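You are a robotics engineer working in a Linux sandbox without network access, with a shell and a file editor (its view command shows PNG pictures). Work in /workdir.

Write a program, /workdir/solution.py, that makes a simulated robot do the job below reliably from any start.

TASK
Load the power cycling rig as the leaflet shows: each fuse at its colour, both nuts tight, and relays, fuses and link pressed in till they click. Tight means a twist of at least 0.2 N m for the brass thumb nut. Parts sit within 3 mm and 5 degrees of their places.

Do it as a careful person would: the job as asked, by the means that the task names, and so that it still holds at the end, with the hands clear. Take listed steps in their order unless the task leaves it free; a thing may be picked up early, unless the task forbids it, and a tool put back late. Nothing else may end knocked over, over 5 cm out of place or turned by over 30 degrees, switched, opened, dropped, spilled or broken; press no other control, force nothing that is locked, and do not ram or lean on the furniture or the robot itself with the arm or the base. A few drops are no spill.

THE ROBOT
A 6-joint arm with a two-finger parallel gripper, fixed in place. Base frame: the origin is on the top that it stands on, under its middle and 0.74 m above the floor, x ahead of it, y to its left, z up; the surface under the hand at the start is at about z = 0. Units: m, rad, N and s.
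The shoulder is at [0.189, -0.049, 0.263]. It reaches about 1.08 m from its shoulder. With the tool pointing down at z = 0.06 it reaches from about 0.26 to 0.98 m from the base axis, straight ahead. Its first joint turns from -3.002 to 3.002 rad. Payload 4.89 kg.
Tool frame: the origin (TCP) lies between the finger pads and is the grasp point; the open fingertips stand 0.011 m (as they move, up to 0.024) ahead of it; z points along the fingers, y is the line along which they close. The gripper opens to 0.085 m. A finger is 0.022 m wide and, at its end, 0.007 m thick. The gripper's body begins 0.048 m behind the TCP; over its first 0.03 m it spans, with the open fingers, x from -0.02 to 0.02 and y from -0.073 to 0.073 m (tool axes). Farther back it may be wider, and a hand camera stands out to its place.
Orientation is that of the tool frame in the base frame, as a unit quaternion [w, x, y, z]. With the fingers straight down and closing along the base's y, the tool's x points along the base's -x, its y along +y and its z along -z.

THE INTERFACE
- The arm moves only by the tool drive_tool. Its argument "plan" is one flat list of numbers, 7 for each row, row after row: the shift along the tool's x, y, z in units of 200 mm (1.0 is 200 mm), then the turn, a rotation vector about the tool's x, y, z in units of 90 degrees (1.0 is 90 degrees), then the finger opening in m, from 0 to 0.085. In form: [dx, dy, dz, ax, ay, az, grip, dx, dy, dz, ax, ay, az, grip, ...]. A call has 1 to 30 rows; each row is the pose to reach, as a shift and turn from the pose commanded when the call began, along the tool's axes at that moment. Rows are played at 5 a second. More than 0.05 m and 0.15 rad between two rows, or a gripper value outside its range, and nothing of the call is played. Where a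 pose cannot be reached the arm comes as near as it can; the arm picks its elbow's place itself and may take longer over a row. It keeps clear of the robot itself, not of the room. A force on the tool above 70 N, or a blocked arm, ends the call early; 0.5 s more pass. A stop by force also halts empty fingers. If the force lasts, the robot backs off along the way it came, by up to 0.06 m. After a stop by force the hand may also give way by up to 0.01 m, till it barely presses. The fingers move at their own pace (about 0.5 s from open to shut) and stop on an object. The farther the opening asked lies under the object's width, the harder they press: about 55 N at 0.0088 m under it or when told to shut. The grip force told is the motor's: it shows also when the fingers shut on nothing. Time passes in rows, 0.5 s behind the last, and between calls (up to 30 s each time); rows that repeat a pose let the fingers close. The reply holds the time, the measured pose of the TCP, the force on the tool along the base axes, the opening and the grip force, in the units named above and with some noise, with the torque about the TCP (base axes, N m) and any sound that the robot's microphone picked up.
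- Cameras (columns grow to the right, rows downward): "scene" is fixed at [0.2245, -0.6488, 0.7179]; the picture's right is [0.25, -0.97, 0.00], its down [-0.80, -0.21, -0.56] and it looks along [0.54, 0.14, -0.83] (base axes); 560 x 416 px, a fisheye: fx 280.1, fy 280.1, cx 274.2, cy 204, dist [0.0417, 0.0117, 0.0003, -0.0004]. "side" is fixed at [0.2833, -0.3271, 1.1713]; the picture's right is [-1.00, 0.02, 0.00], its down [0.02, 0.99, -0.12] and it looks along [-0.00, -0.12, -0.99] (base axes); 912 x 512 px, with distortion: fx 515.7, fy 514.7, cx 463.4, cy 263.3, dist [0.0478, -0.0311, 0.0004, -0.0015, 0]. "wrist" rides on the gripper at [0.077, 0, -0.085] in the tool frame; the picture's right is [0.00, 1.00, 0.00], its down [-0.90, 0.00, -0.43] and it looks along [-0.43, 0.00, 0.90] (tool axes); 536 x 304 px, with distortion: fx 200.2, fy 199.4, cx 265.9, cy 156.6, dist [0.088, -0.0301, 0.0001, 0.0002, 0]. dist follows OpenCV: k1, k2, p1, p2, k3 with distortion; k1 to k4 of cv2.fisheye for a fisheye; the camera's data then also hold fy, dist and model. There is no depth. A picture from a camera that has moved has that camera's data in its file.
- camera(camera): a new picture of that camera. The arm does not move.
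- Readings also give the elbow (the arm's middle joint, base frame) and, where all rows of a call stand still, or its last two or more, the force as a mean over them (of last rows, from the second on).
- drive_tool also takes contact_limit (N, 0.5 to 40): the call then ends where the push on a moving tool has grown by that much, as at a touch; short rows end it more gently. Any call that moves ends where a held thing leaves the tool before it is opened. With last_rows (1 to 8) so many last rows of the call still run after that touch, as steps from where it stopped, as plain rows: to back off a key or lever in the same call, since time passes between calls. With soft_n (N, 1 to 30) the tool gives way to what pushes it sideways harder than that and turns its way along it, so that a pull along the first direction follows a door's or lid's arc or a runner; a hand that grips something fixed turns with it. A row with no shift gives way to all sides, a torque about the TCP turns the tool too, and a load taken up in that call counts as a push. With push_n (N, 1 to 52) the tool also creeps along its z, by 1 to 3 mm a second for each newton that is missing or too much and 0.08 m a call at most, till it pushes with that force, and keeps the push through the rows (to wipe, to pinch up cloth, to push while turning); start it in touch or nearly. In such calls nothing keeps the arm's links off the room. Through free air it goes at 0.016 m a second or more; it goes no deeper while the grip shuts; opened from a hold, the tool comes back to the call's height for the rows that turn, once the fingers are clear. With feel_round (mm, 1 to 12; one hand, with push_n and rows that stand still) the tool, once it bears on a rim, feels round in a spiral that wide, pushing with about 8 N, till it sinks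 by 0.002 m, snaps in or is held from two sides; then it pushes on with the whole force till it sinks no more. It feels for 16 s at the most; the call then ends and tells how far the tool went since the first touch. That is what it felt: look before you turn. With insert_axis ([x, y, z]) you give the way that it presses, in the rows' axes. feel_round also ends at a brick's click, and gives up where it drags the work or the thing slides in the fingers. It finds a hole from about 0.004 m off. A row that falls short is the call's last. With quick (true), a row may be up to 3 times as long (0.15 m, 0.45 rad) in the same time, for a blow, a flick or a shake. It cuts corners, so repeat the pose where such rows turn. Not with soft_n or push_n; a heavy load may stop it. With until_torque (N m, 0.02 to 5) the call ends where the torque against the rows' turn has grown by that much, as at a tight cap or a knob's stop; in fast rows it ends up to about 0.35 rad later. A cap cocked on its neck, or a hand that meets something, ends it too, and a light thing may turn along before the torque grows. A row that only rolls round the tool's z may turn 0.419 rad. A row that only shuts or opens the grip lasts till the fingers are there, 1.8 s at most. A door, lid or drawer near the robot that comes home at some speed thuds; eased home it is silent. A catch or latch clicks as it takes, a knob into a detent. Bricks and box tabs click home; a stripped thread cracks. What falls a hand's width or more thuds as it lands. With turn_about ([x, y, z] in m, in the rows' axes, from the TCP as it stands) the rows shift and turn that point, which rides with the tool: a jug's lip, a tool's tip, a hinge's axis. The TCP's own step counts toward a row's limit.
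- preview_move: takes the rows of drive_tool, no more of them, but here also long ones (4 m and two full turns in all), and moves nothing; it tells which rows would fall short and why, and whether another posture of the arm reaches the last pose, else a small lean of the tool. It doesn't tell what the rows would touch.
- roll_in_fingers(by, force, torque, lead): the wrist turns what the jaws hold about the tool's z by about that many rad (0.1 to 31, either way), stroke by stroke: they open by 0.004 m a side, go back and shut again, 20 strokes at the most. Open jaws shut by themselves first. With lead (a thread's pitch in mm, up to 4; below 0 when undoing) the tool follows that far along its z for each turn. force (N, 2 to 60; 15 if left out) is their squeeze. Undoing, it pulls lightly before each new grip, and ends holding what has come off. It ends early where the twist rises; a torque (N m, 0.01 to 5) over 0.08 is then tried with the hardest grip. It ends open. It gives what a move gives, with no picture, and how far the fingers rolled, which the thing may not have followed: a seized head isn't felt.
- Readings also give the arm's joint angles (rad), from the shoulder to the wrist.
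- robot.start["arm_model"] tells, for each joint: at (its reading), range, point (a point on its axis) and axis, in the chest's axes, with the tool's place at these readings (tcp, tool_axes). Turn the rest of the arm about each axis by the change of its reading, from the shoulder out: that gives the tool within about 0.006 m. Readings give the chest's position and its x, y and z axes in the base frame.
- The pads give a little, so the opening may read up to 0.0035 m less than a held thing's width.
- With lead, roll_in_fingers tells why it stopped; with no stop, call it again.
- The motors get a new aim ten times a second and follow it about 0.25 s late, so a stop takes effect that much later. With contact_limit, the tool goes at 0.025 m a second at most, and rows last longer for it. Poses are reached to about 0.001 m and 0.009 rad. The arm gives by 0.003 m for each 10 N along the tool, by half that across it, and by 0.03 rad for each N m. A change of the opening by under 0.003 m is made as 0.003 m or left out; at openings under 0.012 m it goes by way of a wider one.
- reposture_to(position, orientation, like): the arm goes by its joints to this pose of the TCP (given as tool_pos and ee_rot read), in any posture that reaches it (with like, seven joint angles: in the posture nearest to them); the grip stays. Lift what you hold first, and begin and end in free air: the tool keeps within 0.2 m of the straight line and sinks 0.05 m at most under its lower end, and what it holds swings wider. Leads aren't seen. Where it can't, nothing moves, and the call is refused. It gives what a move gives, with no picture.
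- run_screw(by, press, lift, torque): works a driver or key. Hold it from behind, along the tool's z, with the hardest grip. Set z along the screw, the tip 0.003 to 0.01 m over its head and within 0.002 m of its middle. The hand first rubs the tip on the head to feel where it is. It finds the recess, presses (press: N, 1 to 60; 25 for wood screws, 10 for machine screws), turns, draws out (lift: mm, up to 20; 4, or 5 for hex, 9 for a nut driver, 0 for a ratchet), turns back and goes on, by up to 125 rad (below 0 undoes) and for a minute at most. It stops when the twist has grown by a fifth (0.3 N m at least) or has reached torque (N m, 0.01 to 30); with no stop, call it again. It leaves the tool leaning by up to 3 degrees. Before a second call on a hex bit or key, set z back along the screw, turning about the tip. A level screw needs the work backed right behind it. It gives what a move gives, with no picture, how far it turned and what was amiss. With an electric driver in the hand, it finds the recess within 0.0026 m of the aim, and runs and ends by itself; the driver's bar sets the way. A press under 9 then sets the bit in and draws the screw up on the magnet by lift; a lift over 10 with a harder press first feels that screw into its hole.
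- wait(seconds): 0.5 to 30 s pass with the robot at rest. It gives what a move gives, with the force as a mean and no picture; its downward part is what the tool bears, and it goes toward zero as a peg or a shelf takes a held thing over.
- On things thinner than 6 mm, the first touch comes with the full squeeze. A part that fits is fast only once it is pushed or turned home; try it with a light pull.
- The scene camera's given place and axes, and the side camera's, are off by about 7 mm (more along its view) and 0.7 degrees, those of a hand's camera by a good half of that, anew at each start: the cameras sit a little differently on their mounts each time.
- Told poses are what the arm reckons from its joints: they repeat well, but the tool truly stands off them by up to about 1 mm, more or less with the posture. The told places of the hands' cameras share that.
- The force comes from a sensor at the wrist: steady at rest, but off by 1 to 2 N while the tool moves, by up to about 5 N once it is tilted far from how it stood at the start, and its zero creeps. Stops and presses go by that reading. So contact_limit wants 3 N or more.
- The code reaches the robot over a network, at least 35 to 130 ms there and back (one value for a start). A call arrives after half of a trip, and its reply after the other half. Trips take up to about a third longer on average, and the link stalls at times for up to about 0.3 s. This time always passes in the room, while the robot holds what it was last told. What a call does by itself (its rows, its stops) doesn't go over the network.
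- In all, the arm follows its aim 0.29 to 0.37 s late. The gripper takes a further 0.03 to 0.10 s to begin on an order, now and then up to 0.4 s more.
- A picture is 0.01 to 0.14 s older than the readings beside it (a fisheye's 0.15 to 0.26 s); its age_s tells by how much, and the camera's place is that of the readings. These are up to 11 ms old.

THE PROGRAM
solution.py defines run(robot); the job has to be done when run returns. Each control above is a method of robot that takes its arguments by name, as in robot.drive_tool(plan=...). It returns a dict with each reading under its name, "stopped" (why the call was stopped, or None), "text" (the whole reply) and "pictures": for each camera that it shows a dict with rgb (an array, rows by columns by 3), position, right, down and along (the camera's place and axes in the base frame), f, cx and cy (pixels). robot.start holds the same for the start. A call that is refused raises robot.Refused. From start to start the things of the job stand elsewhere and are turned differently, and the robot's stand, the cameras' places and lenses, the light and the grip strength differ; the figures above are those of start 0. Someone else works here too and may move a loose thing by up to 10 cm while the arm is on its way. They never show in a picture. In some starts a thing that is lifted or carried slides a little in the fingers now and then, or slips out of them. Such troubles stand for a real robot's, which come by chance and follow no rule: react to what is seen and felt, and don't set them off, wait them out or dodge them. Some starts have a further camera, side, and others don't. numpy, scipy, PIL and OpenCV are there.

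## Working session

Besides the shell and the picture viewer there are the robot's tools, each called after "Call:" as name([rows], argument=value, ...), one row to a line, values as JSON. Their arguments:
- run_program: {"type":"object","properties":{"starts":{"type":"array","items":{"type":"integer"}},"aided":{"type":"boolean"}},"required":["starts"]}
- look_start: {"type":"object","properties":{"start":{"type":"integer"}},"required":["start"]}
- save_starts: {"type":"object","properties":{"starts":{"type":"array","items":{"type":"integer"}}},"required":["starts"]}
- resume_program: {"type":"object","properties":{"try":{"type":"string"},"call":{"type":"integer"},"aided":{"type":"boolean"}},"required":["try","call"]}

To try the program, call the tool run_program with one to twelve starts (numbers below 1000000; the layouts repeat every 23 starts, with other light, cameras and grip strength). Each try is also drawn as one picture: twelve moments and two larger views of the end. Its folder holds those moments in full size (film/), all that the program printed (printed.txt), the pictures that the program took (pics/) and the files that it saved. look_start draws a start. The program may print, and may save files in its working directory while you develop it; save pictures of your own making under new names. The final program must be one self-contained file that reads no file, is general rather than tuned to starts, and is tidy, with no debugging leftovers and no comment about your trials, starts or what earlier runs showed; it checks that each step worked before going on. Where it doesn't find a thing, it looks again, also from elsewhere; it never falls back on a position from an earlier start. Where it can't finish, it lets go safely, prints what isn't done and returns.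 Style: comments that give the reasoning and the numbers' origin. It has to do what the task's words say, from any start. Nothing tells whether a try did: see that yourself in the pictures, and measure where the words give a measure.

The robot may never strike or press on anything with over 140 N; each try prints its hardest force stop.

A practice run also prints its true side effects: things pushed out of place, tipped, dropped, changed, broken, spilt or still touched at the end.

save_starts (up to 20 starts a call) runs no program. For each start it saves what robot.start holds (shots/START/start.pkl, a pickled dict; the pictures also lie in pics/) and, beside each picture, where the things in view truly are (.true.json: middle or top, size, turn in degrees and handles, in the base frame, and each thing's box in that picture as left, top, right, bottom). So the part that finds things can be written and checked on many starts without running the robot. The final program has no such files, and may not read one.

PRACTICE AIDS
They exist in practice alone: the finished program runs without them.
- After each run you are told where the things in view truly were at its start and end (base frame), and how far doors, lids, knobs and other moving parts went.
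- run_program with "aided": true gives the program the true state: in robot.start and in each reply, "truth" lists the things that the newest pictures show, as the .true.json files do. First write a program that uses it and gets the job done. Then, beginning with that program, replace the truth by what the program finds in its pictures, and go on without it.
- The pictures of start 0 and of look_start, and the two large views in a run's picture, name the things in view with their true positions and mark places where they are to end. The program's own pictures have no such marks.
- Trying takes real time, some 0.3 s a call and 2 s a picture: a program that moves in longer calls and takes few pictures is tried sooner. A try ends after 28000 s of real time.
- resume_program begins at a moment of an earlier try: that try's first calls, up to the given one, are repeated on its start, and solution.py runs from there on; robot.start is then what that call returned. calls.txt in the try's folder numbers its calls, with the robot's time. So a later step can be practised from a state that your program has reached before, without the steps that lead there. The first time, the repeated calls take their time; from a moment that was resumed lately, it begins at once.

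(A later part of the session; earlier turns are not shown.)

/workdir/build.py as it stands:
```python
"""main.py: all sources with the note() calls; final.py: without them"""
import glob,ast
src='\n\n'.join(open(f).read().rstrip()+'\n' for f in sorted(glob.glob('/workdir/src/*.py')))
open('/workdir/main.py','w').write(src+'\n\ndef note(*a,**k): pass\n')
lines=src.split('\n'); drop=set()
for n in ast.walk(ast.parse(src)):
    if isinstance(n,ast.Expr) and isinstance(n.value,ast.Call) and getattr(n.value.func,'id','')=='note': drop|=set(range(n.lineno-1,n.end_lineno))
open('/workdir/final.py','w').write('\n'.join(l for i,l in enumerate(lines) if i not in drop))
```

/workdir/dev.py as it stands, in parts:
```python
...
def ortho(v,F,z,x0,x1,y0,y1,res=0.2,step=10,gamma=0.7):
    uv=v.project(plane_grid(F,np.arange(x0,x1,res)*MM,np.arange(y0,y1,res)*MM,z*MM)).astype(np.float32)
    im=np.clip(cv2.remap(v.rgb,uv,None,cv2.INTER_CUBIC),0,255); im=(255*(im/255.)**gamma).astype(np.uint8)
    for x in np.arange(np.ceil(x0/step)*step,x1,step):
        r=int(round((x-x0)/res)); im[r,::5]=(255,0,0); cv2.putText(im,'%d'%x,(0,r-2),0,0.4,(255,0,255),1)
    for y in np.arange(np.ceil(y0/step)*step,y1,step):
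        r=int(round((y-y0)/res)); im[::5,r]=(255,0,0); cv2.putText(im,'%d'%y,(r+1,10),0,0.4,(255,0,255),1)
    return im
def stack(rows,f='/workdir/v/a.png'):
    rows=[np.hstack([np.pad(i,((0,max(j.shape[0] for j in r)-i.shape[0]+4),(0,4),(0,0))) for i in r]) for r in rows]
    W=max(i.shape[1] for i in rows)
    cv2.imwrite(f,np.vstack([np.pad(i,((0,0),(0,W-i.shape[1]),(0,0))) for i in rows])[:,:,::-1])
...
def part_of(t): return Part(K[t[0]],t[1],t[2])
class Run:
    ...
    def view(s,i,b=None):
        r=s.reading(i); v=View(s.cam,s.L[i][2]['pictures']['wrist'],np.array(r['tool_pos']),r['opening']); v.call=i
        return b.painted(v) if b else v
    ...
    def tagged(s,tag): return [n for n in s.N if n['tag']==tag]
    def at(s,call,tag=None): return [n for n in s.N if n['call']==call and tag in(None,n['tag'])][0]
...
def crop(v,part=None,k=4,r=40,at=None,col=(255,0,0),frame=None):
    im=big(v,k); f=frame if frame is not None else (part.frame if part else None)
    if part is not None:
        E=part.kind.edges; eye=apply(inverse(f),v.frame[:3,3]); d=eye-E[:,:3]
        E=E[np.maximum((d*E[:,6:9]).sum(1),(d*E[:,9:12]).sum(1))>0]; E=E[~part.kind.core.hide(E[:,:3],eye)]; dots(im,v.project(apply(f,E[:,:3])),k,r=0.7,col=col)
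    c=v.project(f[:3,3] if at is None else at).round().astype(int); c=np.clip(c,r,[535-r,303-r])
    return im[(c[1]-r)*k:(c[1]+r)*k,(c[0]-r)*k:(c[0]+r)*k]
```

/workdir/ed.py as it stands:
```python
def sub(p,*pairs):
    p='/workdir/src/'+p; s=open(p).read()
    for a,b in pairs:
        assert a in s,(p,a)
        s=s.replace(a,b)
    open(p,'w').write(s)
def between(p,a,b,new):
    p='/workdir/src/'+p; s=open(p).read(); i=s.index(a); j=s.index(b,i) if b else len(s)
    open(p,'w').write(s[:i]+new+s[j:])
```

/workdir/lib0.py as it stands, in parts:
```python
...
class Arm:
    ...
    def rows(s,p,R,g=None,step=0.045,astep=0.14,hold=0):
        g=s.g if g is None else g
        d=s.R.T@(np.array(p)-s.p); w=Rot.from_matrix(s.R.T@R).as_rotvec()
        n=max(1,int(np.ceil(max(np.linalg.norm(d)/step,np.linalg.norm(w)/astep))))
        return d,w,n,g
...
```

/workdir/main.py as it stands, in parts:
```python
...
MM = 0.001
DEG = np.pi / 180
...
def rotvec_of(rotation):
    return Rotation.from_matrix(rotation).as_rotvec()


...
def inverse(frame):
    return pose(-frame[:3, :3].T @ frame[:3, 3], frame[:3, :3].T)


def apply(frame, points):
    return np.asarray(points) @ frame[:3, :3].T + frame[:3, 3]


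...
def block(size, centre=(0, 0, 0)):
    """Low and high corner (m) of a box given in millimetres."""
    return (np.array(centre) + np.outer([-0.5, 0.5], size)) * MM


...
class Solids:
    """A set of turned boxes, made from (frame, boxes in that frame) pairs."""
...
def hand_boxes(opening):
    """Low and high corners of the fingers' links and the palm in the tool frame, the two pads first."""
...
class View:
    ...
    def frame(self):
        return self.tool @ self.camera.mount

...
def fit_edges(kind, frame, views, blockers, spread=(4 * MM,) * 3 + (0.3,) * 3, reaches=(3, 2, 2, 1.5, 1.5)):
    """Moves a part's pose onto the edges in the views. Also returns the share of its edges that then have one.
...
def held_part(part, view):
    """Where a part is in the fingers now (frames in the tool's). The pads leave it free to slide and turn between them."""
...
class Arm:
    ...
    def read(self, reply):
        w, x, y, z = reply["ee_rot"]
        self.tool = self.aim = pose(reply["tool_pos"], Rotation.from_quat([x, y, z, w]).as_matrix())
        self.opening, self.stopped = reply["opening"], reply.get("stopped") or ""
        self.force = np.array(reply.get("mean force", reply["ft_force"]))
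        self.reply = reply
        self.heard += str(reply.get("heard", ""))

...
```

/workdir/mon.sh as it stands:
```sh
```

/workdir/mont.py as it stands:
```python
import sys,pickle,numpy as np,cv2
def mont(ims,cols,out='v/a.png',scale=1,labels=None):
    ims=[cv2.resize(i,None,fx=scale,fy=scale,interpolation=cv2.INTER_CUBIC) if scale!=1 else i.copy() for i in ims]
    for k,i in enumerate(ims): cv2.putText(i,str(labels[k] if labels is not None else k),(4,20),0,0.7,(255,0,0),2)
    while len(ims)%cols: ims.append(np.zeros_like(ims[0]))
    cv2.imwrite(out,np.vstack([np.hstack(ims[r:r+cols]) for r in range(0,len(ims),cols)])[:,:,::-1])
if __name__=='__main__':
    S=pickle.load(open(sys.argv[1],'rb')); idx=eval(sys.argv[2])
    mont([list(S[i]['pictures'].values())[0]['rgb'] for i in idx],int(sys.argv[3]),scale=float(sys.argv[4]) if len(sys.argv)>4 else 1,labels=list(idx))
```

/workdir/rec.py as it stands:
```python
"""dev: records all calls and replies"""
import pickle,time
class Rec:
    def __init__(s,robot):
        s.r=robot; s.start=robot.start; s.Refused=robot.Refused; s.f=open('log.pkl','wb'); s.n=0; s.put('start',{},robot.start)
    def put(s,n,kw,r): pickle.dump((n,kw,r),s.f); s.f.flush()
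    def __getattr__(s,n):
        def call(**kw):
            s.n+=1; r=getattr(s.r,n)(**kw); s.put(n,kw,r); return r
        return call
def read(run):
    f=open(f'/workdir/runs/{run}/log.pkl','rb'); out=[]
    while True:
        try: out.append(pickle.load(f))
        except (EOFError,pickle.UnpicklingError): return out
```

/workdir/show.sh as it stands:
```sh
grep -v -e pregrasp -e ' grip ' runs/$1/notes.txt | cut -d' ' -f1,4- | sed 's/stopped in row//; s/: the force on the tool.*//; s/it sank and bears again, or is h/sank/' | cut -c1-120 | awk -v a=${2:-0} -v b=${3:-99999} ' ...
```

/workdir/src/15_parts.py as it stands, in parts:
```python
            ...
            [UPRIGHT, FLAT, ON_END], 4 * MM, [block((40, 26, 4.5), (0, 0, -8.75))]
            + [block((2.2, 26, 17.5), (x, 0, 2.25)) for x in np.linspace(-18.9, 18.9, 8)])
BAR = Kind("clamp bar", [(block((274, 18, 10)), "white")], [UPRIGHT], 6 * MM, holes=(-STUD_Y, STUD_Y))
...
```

Call:
resume_program(try="017_start39", call=114, aided=true)

```text
start 39: the program ran to its end; ended at 258 s after 97 calls; force stops 0; side effects: pc relay1 is still touched; picture: runs/020_start39/film.png
truly, at the start (base frame, m): test module middle [0.376, -0.832, 0.011], turned -3.0 degrees; heat sink middle [0.279, -0.651, 0.019], turned -101.0 degrees; test module middle [0.422, -0.734, 0.015], turned -127.0 degrees; heat sink middle [0.45, -0.816, 0.016], turned -179.0 degrees; test module middle [0.286, -0.809, 0.015], turned -94.0 degrees; heat sink middle [0.341, -0.763, 0.019], turned -44.0 degrees; test module middle [0.41, -0.641, 0.015], turned -135.0 degrees; heat sink middle [0.268, -0.758, 0.019], turned 1.0 degrees; clamp bar middle [0.364, -0.44, 0.021], turned 90.0 degrees; plug-in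 relay middle [0.367, -0.243, 0.016], turned -138.0 degrees; orange fuse middle [0.388, -0.113, 0.021], turned 2.0 degrees; plug-in relay middle [0.314, -0.224, 0.016], turned -7.0 degrees; yellow fuse middle [0.439, -0.277, 0.013], turned -69.0 degrees; plug-in relay middle [0.303, -0.147, 0.016], turned 9.0 degrees; red fuse middle [0.448, -0.101, 0.01], turned -143.0 degrees; plug-in relay middle [0.318, -0.073, 0.016], turned -138.0 degrees
truly, at the end (base frame, m): test module middle [0.376, -0.832, 0.011], turned -2.0 degrees; heat sink middle [0.279, -0.651, 0.019], turned -101.0 degrees; test module middle [0.422, -0.734, 0.015], turned -127.0 degrees; heat sink middle [0.451, -0.816, 0.016], turned 180.0 degrees; test module middle [0.286, -0.809, 0.015], turned -94.0 degrees; heat sink middle [0.341, -0.763, 0.019], turned -44.0 degrees; test module middle [0.41, -0.641, 0.015], turned -135.0 degrees; heat sink middle [0.268, -0.758, 0.019], turned 1.0 degrees; clamp bar middle [0.364, -0.44, 0.021], turned 90.0 degrees; plug-in relay middle [0.251, -0.524, 0.05], turned -90.0 degrees; orange fuse middle [0.388, -0.113, 0.02], turned 2.0 degrees; plug-in relay middle [0.239, -0.177, 0.016], turned -6.0 degrees; yellow fuse middle [0.439, -0.277, 0.013], turned -69.0 degrees; plug-in relay middle [0.303, -0.147, 0.016], turned 9.0 degrees; red fuse middle [0.448, -0.101, 0.01], turned -144.0 degrees; plug-in relay middle [0.318, -0.073, 0.016], turned -138.0 degrees
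 0.7 7.0] [-0.2 1.6 0.5]  
[1.0 -0.9 3.5 -2.4 16.5 -7.8]
off 0.0 0.0 [-0.2 -0.2 5.6] [0.1 -0.0 -0.3] [0.3 0.7 7.0] [-0.2 1.6 0.5]  
  truth [-0.1 -0.2 5.1] -90.0 1 [0.039, 0.072] [0.023, 0.016, 0.032]  model [-0.1 -0.1 5.6]
off 0.8 0.0 [-0.4 -0.2 5.8] [-0.5 -0.2 0.1] [0.2 -1.7 6.3] [-0.9 1.6 0.9]  
  truth [-0.1 -0.2 6.1] -90.0 1 [0.039, 0.072] [0.023, 0.016, 0.032]  model [-0.3 -0.4 5.8]
off -0.8 0.0 [0.0 -0.2 5.7] [-0.1 0.1 0.2] [-0.3 -0.5 9.2] [-0.3 2.4 0.3]  
  truth [-0.1 -0.2 5.1] -90.0 2 [0.039, 0.072] [0.023, 0.016, 0.032]  model [0.0 -0.3 5.8]
off 0.0 0.8 [-0.1 0.2 5.8] [-0.1 0.1 0.0] [1.0 1.1 8.7] [0.4 1.7 -0.2]  
  truth [-0.1 -0.2 6.1] -90.0 2 [0.039, 0.072] [0.023, 0.016, 0.032]  model [-0.1 0.2 5.9]
off 0.0 -0.8 [0.0 -0.6 5.6] [-0.2 0.0 0.5] [-0.8 0.1 7.4] [0.4 1.8 -0.4]  
  truth [-0.1 -1.2 6.1] -90.0 1 [0.039, 0.072] [0.023, 0.016, 0.032]  model [0.0 -0.9 5.7]
off 1.6 0.0 [-0.3 -0.5 5.9] [-0.4 -0.3 0.2] [-0.8 -1.1 8.7] [-0.4 2.5 0.3]  
  truth [-0.1 -1.2 5.1] -90.0 1 [0.039, 0.072] [0.023, 0.016, 0.032]  model [-0.2 -0.7 5.8]
off -1.6 0.0 [0.0 -0.3 5.6] [-0.3 0.1 -0.3] [-1.9 0.4 8.6] [-0.1 2.1 0.3]  
  truth [-0.1 -0.2 6.1] -90.0 2 [0.039, 0.072] [0.023, 0.016, 0.032]  model [0.0 -0.3 5.7]
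off 0.0 1.6 [-0.1 1.2 5.7] [0.2 -0.1 -0.2] [0.8 0.3 8.4] [0.6 1.4 -0.6]  
  truth [-0.1 0.8 6.1] -90.0 1 [0.039, 0.072] [0.023, 0.016, 0.032]  model [-0.0 1.3 5.7]
off 0.0 -1.6 [0.0 -1.5 6.0] [0.1 -0.0 0.2] [0.0 -1.3 8.7] [-0.5 1.9 0.7]  
  truth [-0.1 -2.2 6.1] -90.0 1 [0.04, 0.072] [0.023, 0.016, 0.032]  model [0.0 -1.6 6.0]
 L6 [0.3 -0.3 8.0] [0.1 -0.0 0.2] [0.2 0.1 -0.1] [-0.4 0.2 0.5]  
 L6 [0.3 -0.6 6.7] [0.1 0.3 0.1] [-2.3 0.8 2.2] [0.2 1.4 -0.1]  
 L8 [0.2 -0.8 6.2] [0.1 0.3 0.1] [-1.3 1.0 5.1] [0.1 1.7 0.2]  
 L8 [0.4 -0.8 5.8] [-0.3 0.1 0.1] [-1.8 -0.4 7.8] [-0.1 2.2 0.1]  
 L8 [0.3 -0.9 5.8] [-0.1 -0.0 -0.2] [-2.4 -1.6 6.4] [-0.5 1.8 0.5]  
 L8 [0.2 -1.1 5.9] [0.1 -0.3 -0.4] [0.6 0.3 6.3] [0.2 1.1 -0.2]  
 L14 [-0.1 -0.6 5.2] [0.2 -0.0 0.5] [2.2 -1.2 13.7] [-0.1 2.4 -0.1]  
 L20 [0.0 -0.7 5.1] [0.2 0.0 0.1] [1.2 0.7 20.5] [-0.1 3.6 -0.1]  
 L26 [-0.2 -0.5 5.2] [-0.2 -0.4 0.1] [2.2 2.2 27.3] [-0.3 4.8 0.2]  
 L32 [-0.1 -0.4 5.0] [-0.2 -0.0 0.3] [1.0 1.0 32.2] [-1.1 5.8 0.0]  
 L40 [-0.5 0.2 0.1] [0.2 -0.7 -0.3] [2.5 -2.9 23.7] [-1.4 3.5 0.6]  snap
[0.9 -0.9 3.6 -4.8 6.2 0.8]
off 0.5 -0.5 [-0.5 0.2 0.1] [0.2 -0.7 -0.3] [2.5 -2.9 23.7] [-1.4 3.5 0.6]  snap
  truth [-0.1 -0.2 0.1] -90.0 1 [0.034, 0.066] [0.023, 0.016, 0.032]  model [-0.3 0.4 -0.1]
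```

```bash
cd /workdir
bash show.sh 017_start41 | grep -v -e ' close ' | sed -n 1,75p
```

```text
66 move channel 1's module 22.1 0.669 0
69 hover [0.3 0.0 0.0] 0.798 [-0.5 0.0 -0.3] [0.0 -1.0 0.0]
71 touch [0.0 -0.5 0.3] [-0.3 -0.3 1.8]  2: th
90 move channel 2's module 22.2 1.28 0
93 hover [-0.1 -0.0 0.0] 0.704 [-0.1 0.1 -0.7] [0.1 -1.9 -0.0]
95 touch [-0.5 -0.8 0.4] [0.0 0.2 1.2]  2: th
113 move channel 3's module 22.3 1.18 0
116 hover [0.2 -0.1 0.0] 0.721 [0.2 0.1 -0.7] [0.0 0.1 0.0]
118 touch [0.2 0.2 0.6] [0.1 0.3 1.4]  2: th
136 move channel 4's module 19 22.8 5
139 hover [0.1 0.1 0.0] 0.619 [-0.8 0.0 -0.5] [0.1 -1.7 0.0]
141 touch [-0.4 -0.6 0.4] [-0.3 0.7 2.2]  2: th
152 inspect channel 1's module 0.566 [0.2 -0.1 0.5] [0.8 -1.5 0.1]
152 inspect channel 2's module 0.574 [-0.2 0.2 0.2] [0.8 -0.7 -0.4]
152 inspect channel 3's module 0.636 [0.1 0.1 0.3] [2.9 0.3 0.3]
152 inspect channel 4's module 0.614 [0.3 0.4 0.2] [2.4 0.9 -0.1]
168 move channel 1's heat sink 25.1 0.82 0
171 hover [-0.4 -0.2 0.0] 0.482 [0.4 0.1 -0.0] [-0.0 7.8 0.0]
173 touch [0.5 0.2 1.0] [0.4 0.0 1.7]  1: th
192 move channel 2's heat sink 25.1 4.26 5
195 hover [0.1 0.0 0.0] 0.458 [0.5 0.1 -3.6] [0.1 9.1 -0.0]
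197 touch [0.4 -0.2 6.8] [0.2 1.2 1.5]  1: th
198 felt [-0.5 2.4 4.9] [0.9 1.5 8.6]  3: sank 
200 hover [-0.2 0.5 0.0] 0.463 [0.2 0.0 -0.3] [0.0 0.1 -0.0]
202 touch [0.2 0.1 6.8] [0.4 2.2 1.4]  1: th
203 felt [-0.5 1.1 4.4] [0.0 -0.1 8.9]  3: sank 
205 hover [-0.3 0.2 0.0] 0.453 [0.2 -0.0 -0.2] [0.0 0.2 -0.0]
207 touch [0.5 -0.0 6.9] [0.4 0.6 1.5]  1: th
208 felt [0.2 2.9 5.7] [0.8 1.2 8.7]  3: sank 
209 TROUBLE channel 2's heat sink doesn't go in 
227 move channel 2's heat sink 25.1 5.43 5
230 hover [0.2 0.0 0.0] 0.499 [-0.2 0.0 0.1] [-0.0 7.5 0.1]
232 touch [0.1 0.3 16.0] [0.7 0.6 0.4]  2: th
233 felt [-1.7 0.6 13.9] [0.3 2.2 8.5]  
235 hover [0.0 0.3 0.0] 0.44 [-3.0 -0.0 -0.4] [-0.0 -0.0 0.0]
237 touch [-0.7 -0.3 20.9] [0.6 1.1 2.8]  1: th
238 felt [-1.6 1.9 13.2] [-0.4 2.0 8.7]  3: sank 
240 hover [0.1 -0.1 0.0] 0.446 [0.2 0.0 -0.3] [0.0 0.1 -0.0]
242 touch [-0.2 -0.6 14.3] [1.2 0.8 1.8]  1: th
243 felt [-1.3 1.1 13.7] [0.6 2.4 8.5]  
244 TROUBLE channel 2's heat sink doesn't go in 
262 move channel 2's heat sink 23.9 14.9 15
265 hover [-0.1 -0.6 0.0] 0.542 [-3.2 0.1 -0.2] [0.1 -10.1 -0.1]
267 touch [0.1 0.1 2.3] [-1.4 0.3 2.2]  1: th
268 pushed [0.1 -0.6 2.1] [-1.9 -0.1 1.8]  1
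```

```bash
cd /workdir; export OMP_NUM_THREADS=1 OPENBLAS_NUM_THREADS=1; cat > t22.py <<'E'
from dev import *
# hover pictures: before / after fit
R=Run(sys.argv[1]); rows=[]; 
for c in map(int,sys.argv[2:]):
    n=R.at(c,'hover'); v=R.view(c); h0,h1=part_of(n['keep'][0]),part_of(n['keep'][1])
    rows.append([crop(v,None,3,70,at=(v.tool@h0.frame)[:3,3]),crop(v,h0,3,70,frame=v.tool@h0.frame),crop(v,h1,3,70,frame=v.tool@h1.frame)])
stack(rows)
E
python3 t22.py 017_start41 171 195 230
```

```text
(no output)
```

View /workdir/v/a.png

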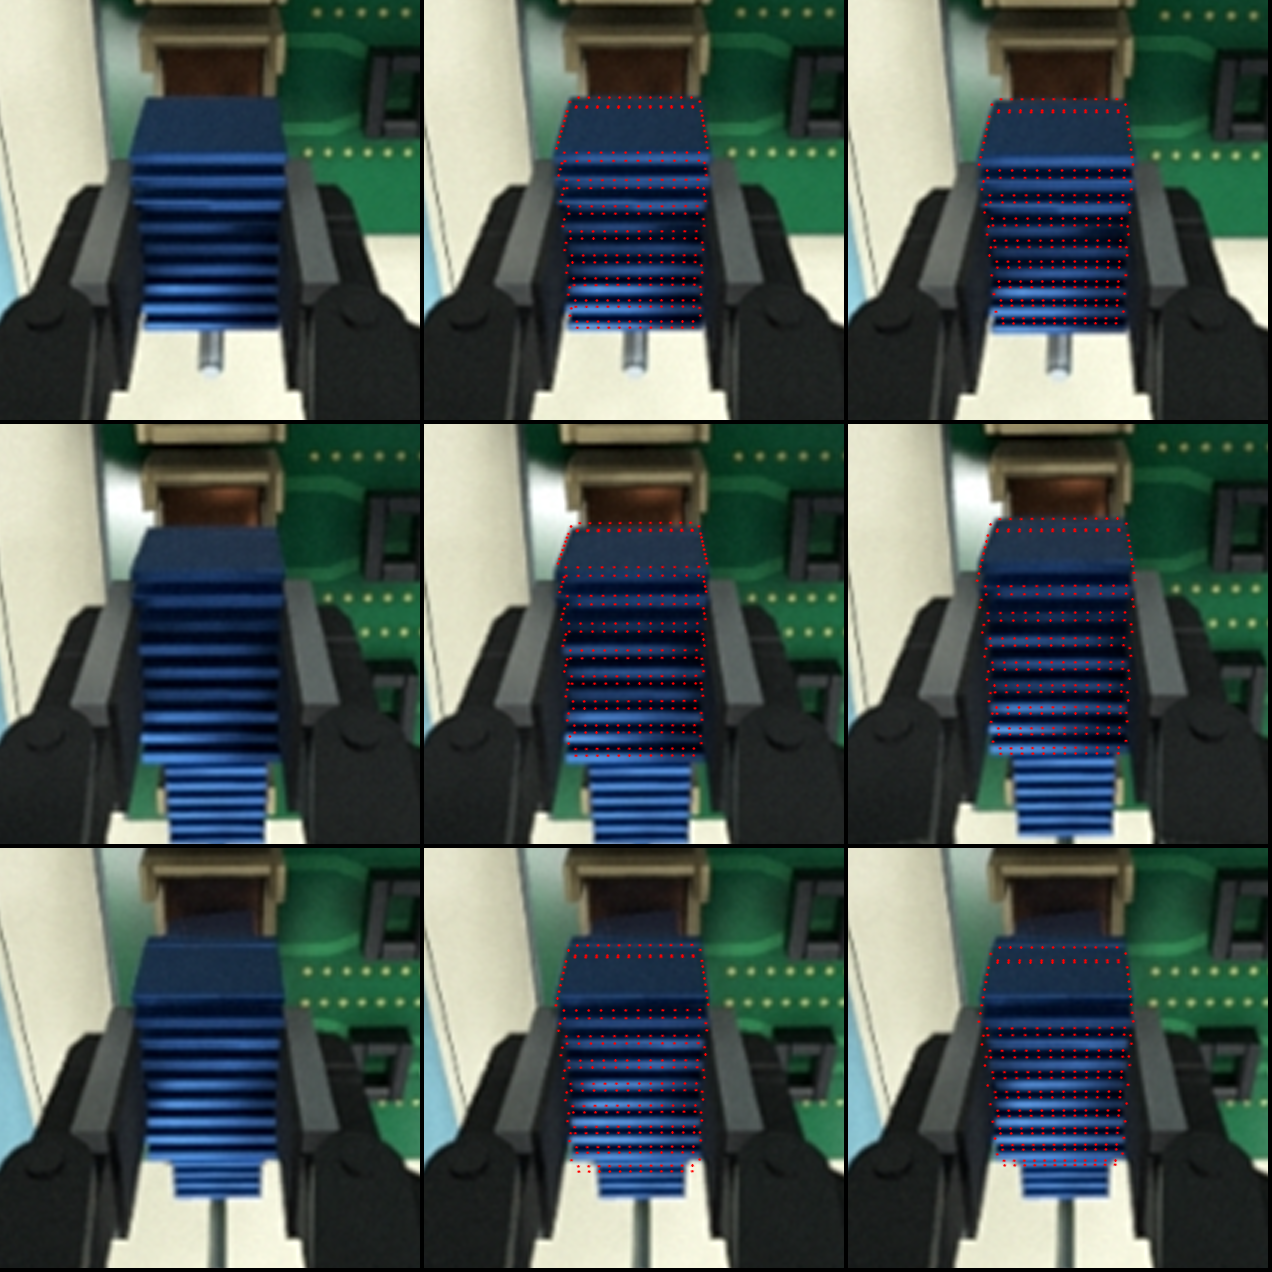

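```bash
cd /workdir; export OMP_NUM_THREADS=1 OPENBLAS_NUM_THREADS=1; cat > calls.py <<'E'
import sys,rec,numpy as np
L=rec.read(sys.argv[1])
for i in range(int(sys.argv[2]),min(len(L),int(sys.argv[3])+1)):
    n,kw,r=L[i]
    if n in('camera','preview_move'): print(i,n,'' if n=='camera' or 'every row' in r['text'] else r['text'][:150].replace('\n',' ')); continue
    print(i,n[:5],len(kw.get('plan',[]))//7,'g%.0f'%(kw['plan'][6]*1e3) if 'plan' in kw else '',*[k[:5] for k in kw if k!='plan'],'t%.0f'%r['time'],np.round(np.array(r['tool_pos'])*1e3,1).tolist(),np.round(r['ft_force']).astype(int).tolist(),'w%.1f'%(r['opening']*1e3),'%.0f'%r['grip_force'],(r['stopped'] or '')[:70],r.get('heard',''))
E
python3 calls.py 017_start41 207 216
cat > t23.py <<'E'
from dev import *
R=Run('017_start43'); n=[n for n in R.tagged('inspect') if 'sink' in n['args'][0]][0]
V=[R.view(c[1]) for c in n['keep'][1]]
stack([[ortho(v,n['rig'],71.6,-66,-26,-112,-4,res=0.1,step=10)] for v in V])
E
python3 t23.py
```

```text
207 drive 1 g0 conta t309 [198.3, -465.8, 81.3] [0, 1, 2] w26.0 80 stopped in row 1: the force on the tool changed by as much as was aske 
208 drive 3 g0 push_ inser feel_ t319 [198.0, -462.9, 80.1] [1, 0, 2] w26.0 80 stopped in row 3: it sank and bears again, or is held from two sides;  
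209 drive 3 g0 t320 [198.0, -463.0, 105.0] [0, 0, 0] w26.0 80  
210 drive 3 g0 t321 [197.9, -462.9, 129.6] [0, 0, 0] w26.0 80  
211 drive 2 g0 t323 [198.0, -462.8, 134.8] [0, 0, 0] w26.0 80  
212 preview_move 
213 drive 8 g85 quick t327 [294.8, -810.6, 96.6] [1, 0, 1] w85.3 0  
214 camera 
215 preview_move 
216 drive 6 g85 quick t329 [295.3, -858.0, 94.0] [0, 1, 1] w85.3 0  
```

View /workdir/v/a.png

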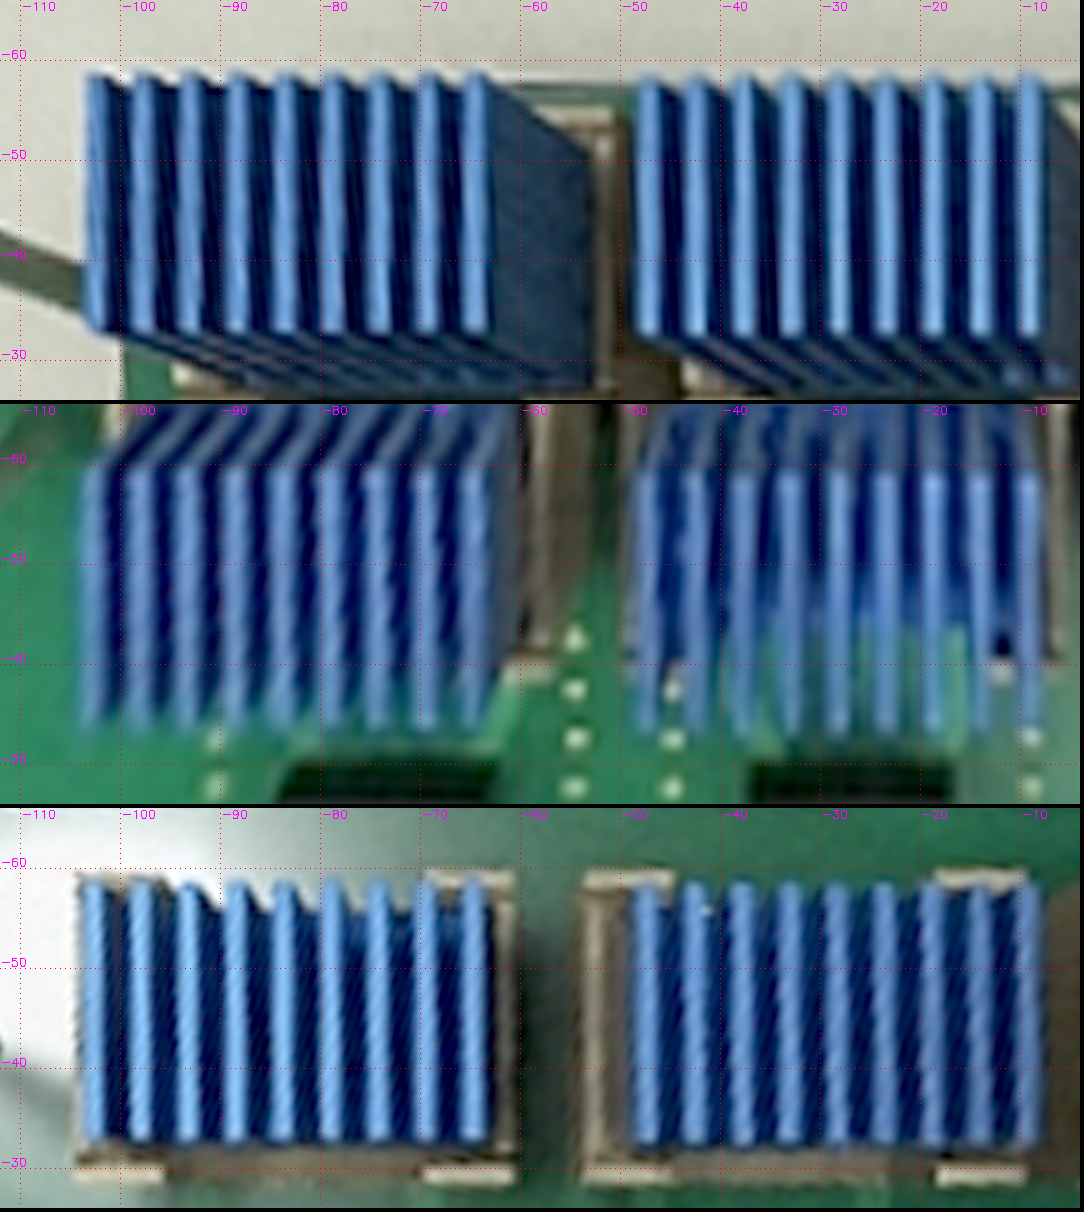

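```bash
cd /workdir; cat mon.sh; head -3 mon.txt; awk 'NR%8==0' mon.txt | head -24; free -m; nproc; for s in 38 39 40 41 42 43; do tail -1 runs/017_start$s/notes.txt | cut -c1-60; stat -c '%w %y' runs/017_start$s/log.pkl | cut -c12-19,47-56; done
```

```text
11:19:43 340 0.01 16
11:20:44 342 0.00 16
11:21:44 399 0.10 16 14 4 3 106
11:26:44 364 0.01 16 14 4 3 106
11:34:44 374 0.06 16 14 4 3 106
11:42:44 395 0.01 16 14 4 3 113
               total        used        free      shared  buff/cache   available
Mem:            3984         333        3311          13         564        3650
Swap:              0           0           0
2
132 t199 r524 TROUBLE the hand can't get a close view 
09:52:00 10:00:53.
440 t524 r1152 move None 20.6 10.1 10
09:52:39 10:12:06.
390 t544 r1301 TROUBLE the hand can't get a close view 
09:52:39 10:14:26.
268 t434 r1185 pushed [0.1 -0.6 2.1] [-1.9 -0.1 1.8] stopped
09:52:02 10:30:33.
727 t1493 r4975 TROUBLE the hand met something stopped in ro
09:52:02 11:15:37.
775 t1287 r3446 TROUBLE the arm has no way to carry the link
09:52:00 11:01:09.
```

```bash
cd /workdir; bash show.sh 017_start43 290 | grep -v -e ' hover ' | cut -c1-110 | sed -n 1,90p
```

```text
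290 move the clamp bar 16.7 10.1 10
295 touch [0.2 -0.1 1.7] [0.3 0.0 -0.8]  2: th
296 pushed [0.4 -0.6 1.0] [0.7 1.7 9.8]  
308 inspect the clamp bar 0.742 [0.1 -0.2 -0.7] [0.2 0.0 -0.0]
317 close nut 1.11 [189.0 100.9 17.1] [0.2 -0.0 0.3] 1.07
324 move nut 1 18.7 1.07 0
329 touch [0.1 -0.3 3.2] [0.2 -1.0 -1.5]  1: th
330 pushed [0.1 -0.3 3.2] [0.4 0.2 0.3]  1
334 touch [-0.1 -0.4 2.9] [0.6 -0.7 -1.8]  1: th
335 pushed [-0.1 -0.4 2.9] [0.4 0.0 0.4]  1
346 close nut 1.04 [178.8 -159.1 17.1] [-0.2 0.0 0.9] 2.67
353 move nut 2 18.4 2.67 0
358 touch [-0.4 0.1 2.9] [0.7 1.1 0.6]  1: th
359 pushed [-0.4 0.1 2.9] [0.4 0.5 0.7]  1
366 rolled 12 False 91.1 [-0.3 0.3 0.0]  
368 rolled 12 False 89.2 [-0.1 -0.1 0.1]  
370 rolled 8.03 False 87.9 [-0.1 -0.1 0.3]  
377 rolled 12 False 91.1 [-0.0 -0.2 -0.6]  
379 rolled 12 False 89.2 [1.8 -1.0 -0.6]  
381 rolled 12 False 87.3 [0.2 -0.2 0.7]  
383 rolled 0.157 True 87.2 [0.7 -0.1 0.6] the twist at the wrist rose to the torque asked for 
390 rolled 6.27 True 86.9 [0.0 -0.1 0.2] the twist at the wrist rose to the torque asked for 
397 rolled 0.367 True 87.2 [0.3 -0.3 -0.2] the twist at the wrist rose to the torque asked for 
408 inspect nut 1 0.451 [-0.5 -0.2 0.4] [1.1 0.1 0.0]
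408 inspect nut 2 0.354 [0.1 -0.2 0.2] [0.2 -0.7 0.0]
417 close relay 1.02 [33.1 254.9 16.0] [0.2 -0.3 0.3] 90.5
424 move channel 1's relay 17.7 25.5 65
429 touch [-0.0 0.2 8.1] [-0.5 2.2 -0.3]  1: th
430 felt [4.2 -0.8 -2.5] [0.8 1.9 9.7]  3: sank snap
441 close relay 1.11 [38.9 180.2 16.1] [-0.1 0.0 0.4] 90.1
449 move channel 2's relay 17 30.1 60
454 touch [0.3 -0.1 7.8] [2.2 1.3 -0.4]  1: th
455 felt [4.3 -0.8 -2.0] [0.7 2.0 9.8]  3: sank snap
466 close relay 1.12 [58.6 341.8 16.0] [0.2 -0.1 0.3] 89.4
491 move None 20.2 10.6 10
505 close relay 1.06 [25.2 224.2 16.2] [0.2 -0.1 0.0] 90.4
512 move channel 3's relay 19 30.4 60
517 touch [-0.1 0.5 8.4] [-0.8 1.5 -0.4]  1: th
518 felt [4.5 -1.2 3.5] [0.9 1.8 8.1]  
524 press_home [-0.1 0.0 -3.4] [0.1 1.3 0.7]  
534 close relay 1.1 [126.1 240.2 15.9] [0.0 -0.2 0.2] 90.2
542 move channel 4's relay 10.6 25.2 65
547 touch [0.5 -0.0 8.2] [-1.2 1.9 0.0]  1: th
548 felt [7.0 -2.5 3.3] [0.0 2.6 6.8]  
553 TROUBLE the rig isn't where it was 
564 inspect channel 1's relay 0.441 [-0.2 -0.9 0.8] [2.1 -0.2 0.8]
564 inspect channel 2's relay 0.466 [-0.7 -0.7 1.1] [-4.1 -0.3 0.4]
564 inspect channel 3's relay 0.222 [0.3 -0.5 -1.1] [-0.5 0.1 0.5]
564 inspect channel 4's relay 0.261 [0.6 -0.4 -0.8] [0.0 -1.7 1.9]
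573 close green fuse 1.05 [216.0 224.9 6.8] [2.7 -0.3 -0.0] 71.6
580 move channel 4's green fuse 16.2 36.7 35
583 TROUBLE the green fuse has slid too far in the fingers 
595 close yellow fuse 1.26 [128.5 190.2 12.5] [0.1 0.2 0.1] 90.7
602 move channel 2's yellow fuse 12.9 25.7 65
607 touch [0.2 -0.3 9.8] [0.3 1.8 -0.4]  2: th
608 felt [2.8 -0.8 -2.8] [0.7 2.9 13.2]  3: sank snap
619 close orange fuse 1.18 [204.8 282.0 9.3] [-0.2 0.3 -0.1] 87.6
626 move channel 1's orange fuse 11.1 29.3 65
631 touch [0.5 -0.3 6.4] [-0.9 1.5 -3.2]  2: th
632 pressed [0.9 -0.4 -0.4] [-2.2 5.7 16.0]  snap
643 close red fuse 1.03 [139.6 398.4 8.4] [0.0 1.6 0.3] 85.5
651 move None 19.8 12.3 5
665 close red fuse 1.18 [25.6 224.7 12.8] [-0.1 0.1 0.0] 89.7
673 move channel 3's red fuse 11.7 34.7 55
679 touch [0.3 -0.3 6.9] [0.1 1.1 -2.7]  2: th
680 pressed [2.8 -0.6 2.8] [0.8 6.6 21.3]  
687 press_home [2.2 -0.3 2.7] [0.9 7.6 26.7]  
730 close green fuse 1.18 [114.7 63.4 15.1] [0.2 -0.0 0.3] 70.1
737 move channel 4's green fuse 16.6 30.2 40
742 touch [-0.4 -0.7 5.7] [0.2 0.3 -0.7]  2: th
743 pressed [-0.7 -0.9 -4.0] [0.1 1.4 13.5]  snap
755 inspect channel 1's orange fuse 0.713 [-0.6 -0.0 -0.0] [0.0 0.7 0.6]
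755 inspect channel 2's yellow fuse 0.758 [-0.5 0.0 0.4] [0.1 0.3 0.3]
755 inspect channel 3's red fuse 0.318 [-0.3 -0.2 1.6] [-1.2 0.5 -0.7]
755 inspect channel 4's green fuse 0.658 [-0.6 0.3 0.2] [-0.7 0.3 0.2]
765 close link 0.733 [212.7 39.7 10.7] [0.0 -0.1 -0.8] 65.6
772 move the link 18.1 11.7 55
775 TROUBLE the arm has no way to carry the link 
```

```bash
cd /workdir; export OMP_NUM_THREADS=1 OPENBLAS_NUM_THREADS=1; cat > t24.py <<'E'
from dev import *
for name in sys.argv[1:]:
    R=Run(name); print(name,len(R.L),'moves',len(R.tagged('move')))
    for i,(n,kw,r) in enumerate(R.L):
        s=r.get('stopped') or ''
        if 'left the tool' in s or 'passed' in s or 'blocked' in s or 'out of reach' in r['text'] and n=='drive_tool' or 'thud' in str(r.get('heard','')):
            b=[x for x in R.N if x['call']<=i][-1]
            print('  ',i,len(kw.get('plan',[]))//7,'rig xyz',(apply(inverse(b['rig']),r['tool_pos'])/MM).round(),b['tag'],b['held'] and b['held'][0],s[:60],r.get('heard',''),[l[:100] for l in r['text'].split('\n') if 'out of reach' in l])
E
python3 t24.py 016_start0 017_start38 017_start39 017_start40 017_start41 017_start42 017_start43; tail -c 600 runs/017_start41/printed.txt; tail -3 runs/017_start41/calls.txt | cut -c1-200
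```

```text
016_start0 470 moves 11
   163 11 rig xyz [118. -68.  97.] TROUBLE module stopped in row 5: the held thing left the tool; the commande  []
017_start38 135 moves 3
   118 14 rig xyz [31. 26. 95.] TROUBLE relay stopped in row 10: the held thing left the tool; the command  []
017_start39 447 moves 13
   181 7 rig xyz [ 78. 445. 112.] TROUBLE relay   ["out of reach, approached as far as the arm can: row 2 (row 2: the arm would meet the robot's body; s"]
017_start40 393 moves 4
017_start41 668 moves 8
017_start42 736 moves 21
   554 3 rig xyz [-44. -87. 117.] TROUBLE heat sink stopped in row 3: the force on the tool passed its limit at   []
   727 4 rig xyz [-49. -88. 138.] TROUBLE heat sink stopped in row 2: the force on the tool passed its limit at   []
017_start43 1186 moves 23
Setback: channel 2's heat sink doesn't go in.
Setback: channel 2's heat sink doesn't go in.
Not done: ["channel 3's heat sink", "channel 4's heat sink", 'the clamp bar', 'nut 1', 'nut 2', "channel 1's relay", "channel 2's relay", "channel 3's relay", "channel 4's relay", "channel 1's orange fuse", "channel 2's yellow fuse", "channel 3's red fuse", "channel 4's green fuse", 'the link']
665 914.8 s drive_tool
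666 914.9 s camera
667 938.5 s drive_tool
```

```bash
cd /workdir; export OMP_NUM_THREADS=1 OPENBLAS_NUM_THREADS=1; python3 - <<'E'
from ed import *
sub('15_parts.py',("[block((2.2, 26, 17.5), (x, 0, 2.25)) for x in np.linspace(-18.9, 18.9, 8)]","[block((2.4, 26, 17.5), (x, 0, 2.25)) for x in np.linspace(-18.9, 18.9, 9)]"))
E
python3 build.py; cat > t25.py <<'E'
from dev import *
RUNS=['016_start0']+['017_start%d'%s for s in range(38,44)]
def cases():
    for name in RUNS:
        R=Run(name); first=False
        for n in R.N:
            if n['tag']=='move': first=True; mv=n
            if n['tag']=='hover' and first:
                first=False; yield name,R,n,mv
if __name__=='__main__':
  for name,R,n,mv in cases():
    v=R.view(n['call']); h0=part_of(n['keep'][0]); h=held_part(h0,v)
    hand=Solids([(v.tool, hand_boxes(v.opening))]); f,s0=fit_edges(h0.kind,v.tool@h0.frame,[v],hand,(0.4*MM,)*3+(1*DEG,)*3)
    d=(h.frame-h0.frame)[:3,3]/MM; a=rotvec_of(h.frame[:3,:3]@h0.frame[:3,:3].T)[1]/DEG
    print(name[-2:],n['call'],h0.kind.name[:8].ljust(8),'%3.0f %3.0f'%mv['args'][2:4],'%.2f %.2f'%(s0,h.merit),'%5.1f %5.1f %5.1f'%(d[0],d[2],a))
E
python3 t25.py
```

```text
t0 75 module     1   0 0.80 0.81   0.2  -0.2  -1.0
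t0 104 module     1   0 0.35 0.76   0.2   2.8   0.7
t0 134 module     3   0 0.55 0.55  -0.0  -0.1  -0.8
t0 187 module     1   0 0.68 0.69   0.2  -0.5  -0.3
t0 246 heat sin   1   0 0.73 0.73  -0.0  -0.0  -0.4
t0 277 heat sin  18   0 0.74 0.74  -0.4  -0.3   1.2
t0 410 heat sin   5   5 0.59 0.72   0.4   1.9   0.5
38 70 relay     25  65 0.58 0.79   2.0  -3.4   0.9
39 114 relay     30  60 0.61 0.88   0.8  -2.6   0.7
39 145 relay     31  60 0.57 0.94   0.8  -2.7   0.8
39 169 relay     26  65 0.66 0.83  -0.3  -0.7  -0.3
40 69 relay      5   5 0.60 0.72  -2.6   2.9  -0.4
40 106 relay     30  60 0.85 0.86   0.2   0.1   0.6
40 132 relay     36  55 0.80 0.85  -0.2  -0.3   0.6
40 156 relay     40  50 0.80 0.82  -0.1  -0.3  -0.5
41 69 module     1   0 0.77 0.80  -0.5  -0.3  -1.0
41 93 module     1   0 0.55 0.70  -0.1  -0.7  -1.9
41 116 module     1   0 0.70 0.72   0.2  -0.7   0.1
41 139 module    23   5 0.43 0.62  -0.8  -0.5  -1.7
41 171 heat sin   1   0 0.49 0.58   0.1  -3.2   1.5
41 195 heat sin   4   5 0.35 0.54  -3.4  -3.2   0.6
41 230 heat sin   5   5 0.54 0.64  -3.2  -0.1   0.9
41 265 heat sin  15  15 0.59 0.61   0.5  -1.2   0.7
42 70 module     1   0 0.78 0.79   0.2   0.0   0.4
42 94 module     2   0 0.43 0.54   0.3   0.1  -1.7
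42 139 module     2   0 0.51 0.51   0.2   0.2   0.2
42 186 module     2   0 0.59 0.59  -0.1  -0.2  -0.4
42 219 heat sin   5   5 0.48 0.66   0.6   1.7  -1.8
42 241 heat sin   4   5 0.43 0.45   0.8  -0.3  -0.2
42 281 heat sin   4   5 0.47 0.70   3.0  -0.5   1.1
42 320 heat sin  10  10 0.40 0.58  -0.3   0.7  -6.1
42 359 heat sin   1   0 0.43 0.44  -0.3  -0.5  -0.3
42 400 heat sin   5   5 0.44 0.68   0.5   2.1  -2.2
42 439 heat sin   1   0 0.48 0.70   3.0  -0.8  -1.1
42 478 heat sin  10  10 0.63 0.66   0.1   0.2  -2.5
42 517 heat sin  15  15 0.46 0.61   0.6   1.7  -2.1
42 553 heat sin   5   5 0.47 0.47   0.6  -0.6  -0.2
42 580 heat sin  16  15 0.42 0.50   0.3  -1.2  -0.9
42 620 heat sin  10  15 0.42 0.62  -0.3  -2.4  -0.8
42 674 heat sin   1  15 0.30 0.51  -0.2  -1.9   0.4
42 726 heat sin   4   5 0.38 0.44  -0.0  -3.7   0.4
43 69 module     1   0 0.81 0.84   0.0  -0.6  -0.3
43 106 module     1   0 0.62 0.70   0.1  -0.1  -1.5
43 129 module     5   5 0.80 0.79  -0.2   0.1  -0.9
43 153 module    16  15 0.81 0.83  -0.3  -0.1   0.5
43 187 heat sin   0   0 0.68 0.69  -0.4  -0.3   0.0
43 212 heat sin   1   0 0.69 0.69  -0.1  -0.1  -0.6
43 236 heat sin   2   0 0.71 0.72  -0.5  -0.5   0.5
43 260 heat sin   5   5 0.72 0.72  -0.0  -0.4   0.3
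43 293 clamp ba  10  10 0.79 0.79  -0.3  -0.5   0.9
43 327 nut        1   0 0.77 0.81   0.1   0.6   0.2
43 356 nut        3   0 0.76 0.81  -0.2   0.3   1.2
43 427 relay     25  65 0.76 0.77   0.1  -0.1   0.8
43 452 relay     30  60 0.86 0.90  -0.1  -0.5   0.4
43 515 relay     30  60 0.85 0.89  -0.1  -0.5   0.0
43 545 relay     25  65 0.66 0.74   0.3  -0.5   1.0
43 583 green fu  37  35 0.65 0.89   2.5  -3.6  -0.4
43 605 yellow f  26  65 0.74 0.76   0.2   0.0   1.0
43 629 orange f  29  65 0.79 0.78  -0.0   0.1   0.8
43 677 red fuse  35  55 0.90 0.90   0.0   0.1   0.3
43 740 green fu  30  40 0.54 0.87  -3.1   2.8  -1.8
```

```bash
cd /workdir; export OMP_NUM_THREADS=1 OPENBLAS_NUM_THREADS=1; cat > t22.py <<'E'
from dev import *
cols=[]
for a in sys.argv[1:]:
    name,c=a.split(':'); c=int(c); R=Run(name)
    n=R.at(c,'hover'); v=R.view(c); h0=part_of(n['keep'][0]); h1=held_part(h0,v)
    cols.append([crop(v,h0,4,38,frame=v.tool@h0.frame),crop(v,h1,4,38,frame=v.tool@h1.frame,at=(v.tool@h0.frame)[:3,3])])
stack(list(zip(*cols)))
E
python3 t22.py 017_start43:583 017_start43:740 017_start40:69 017_start38:70
```

```text
(no output)
```

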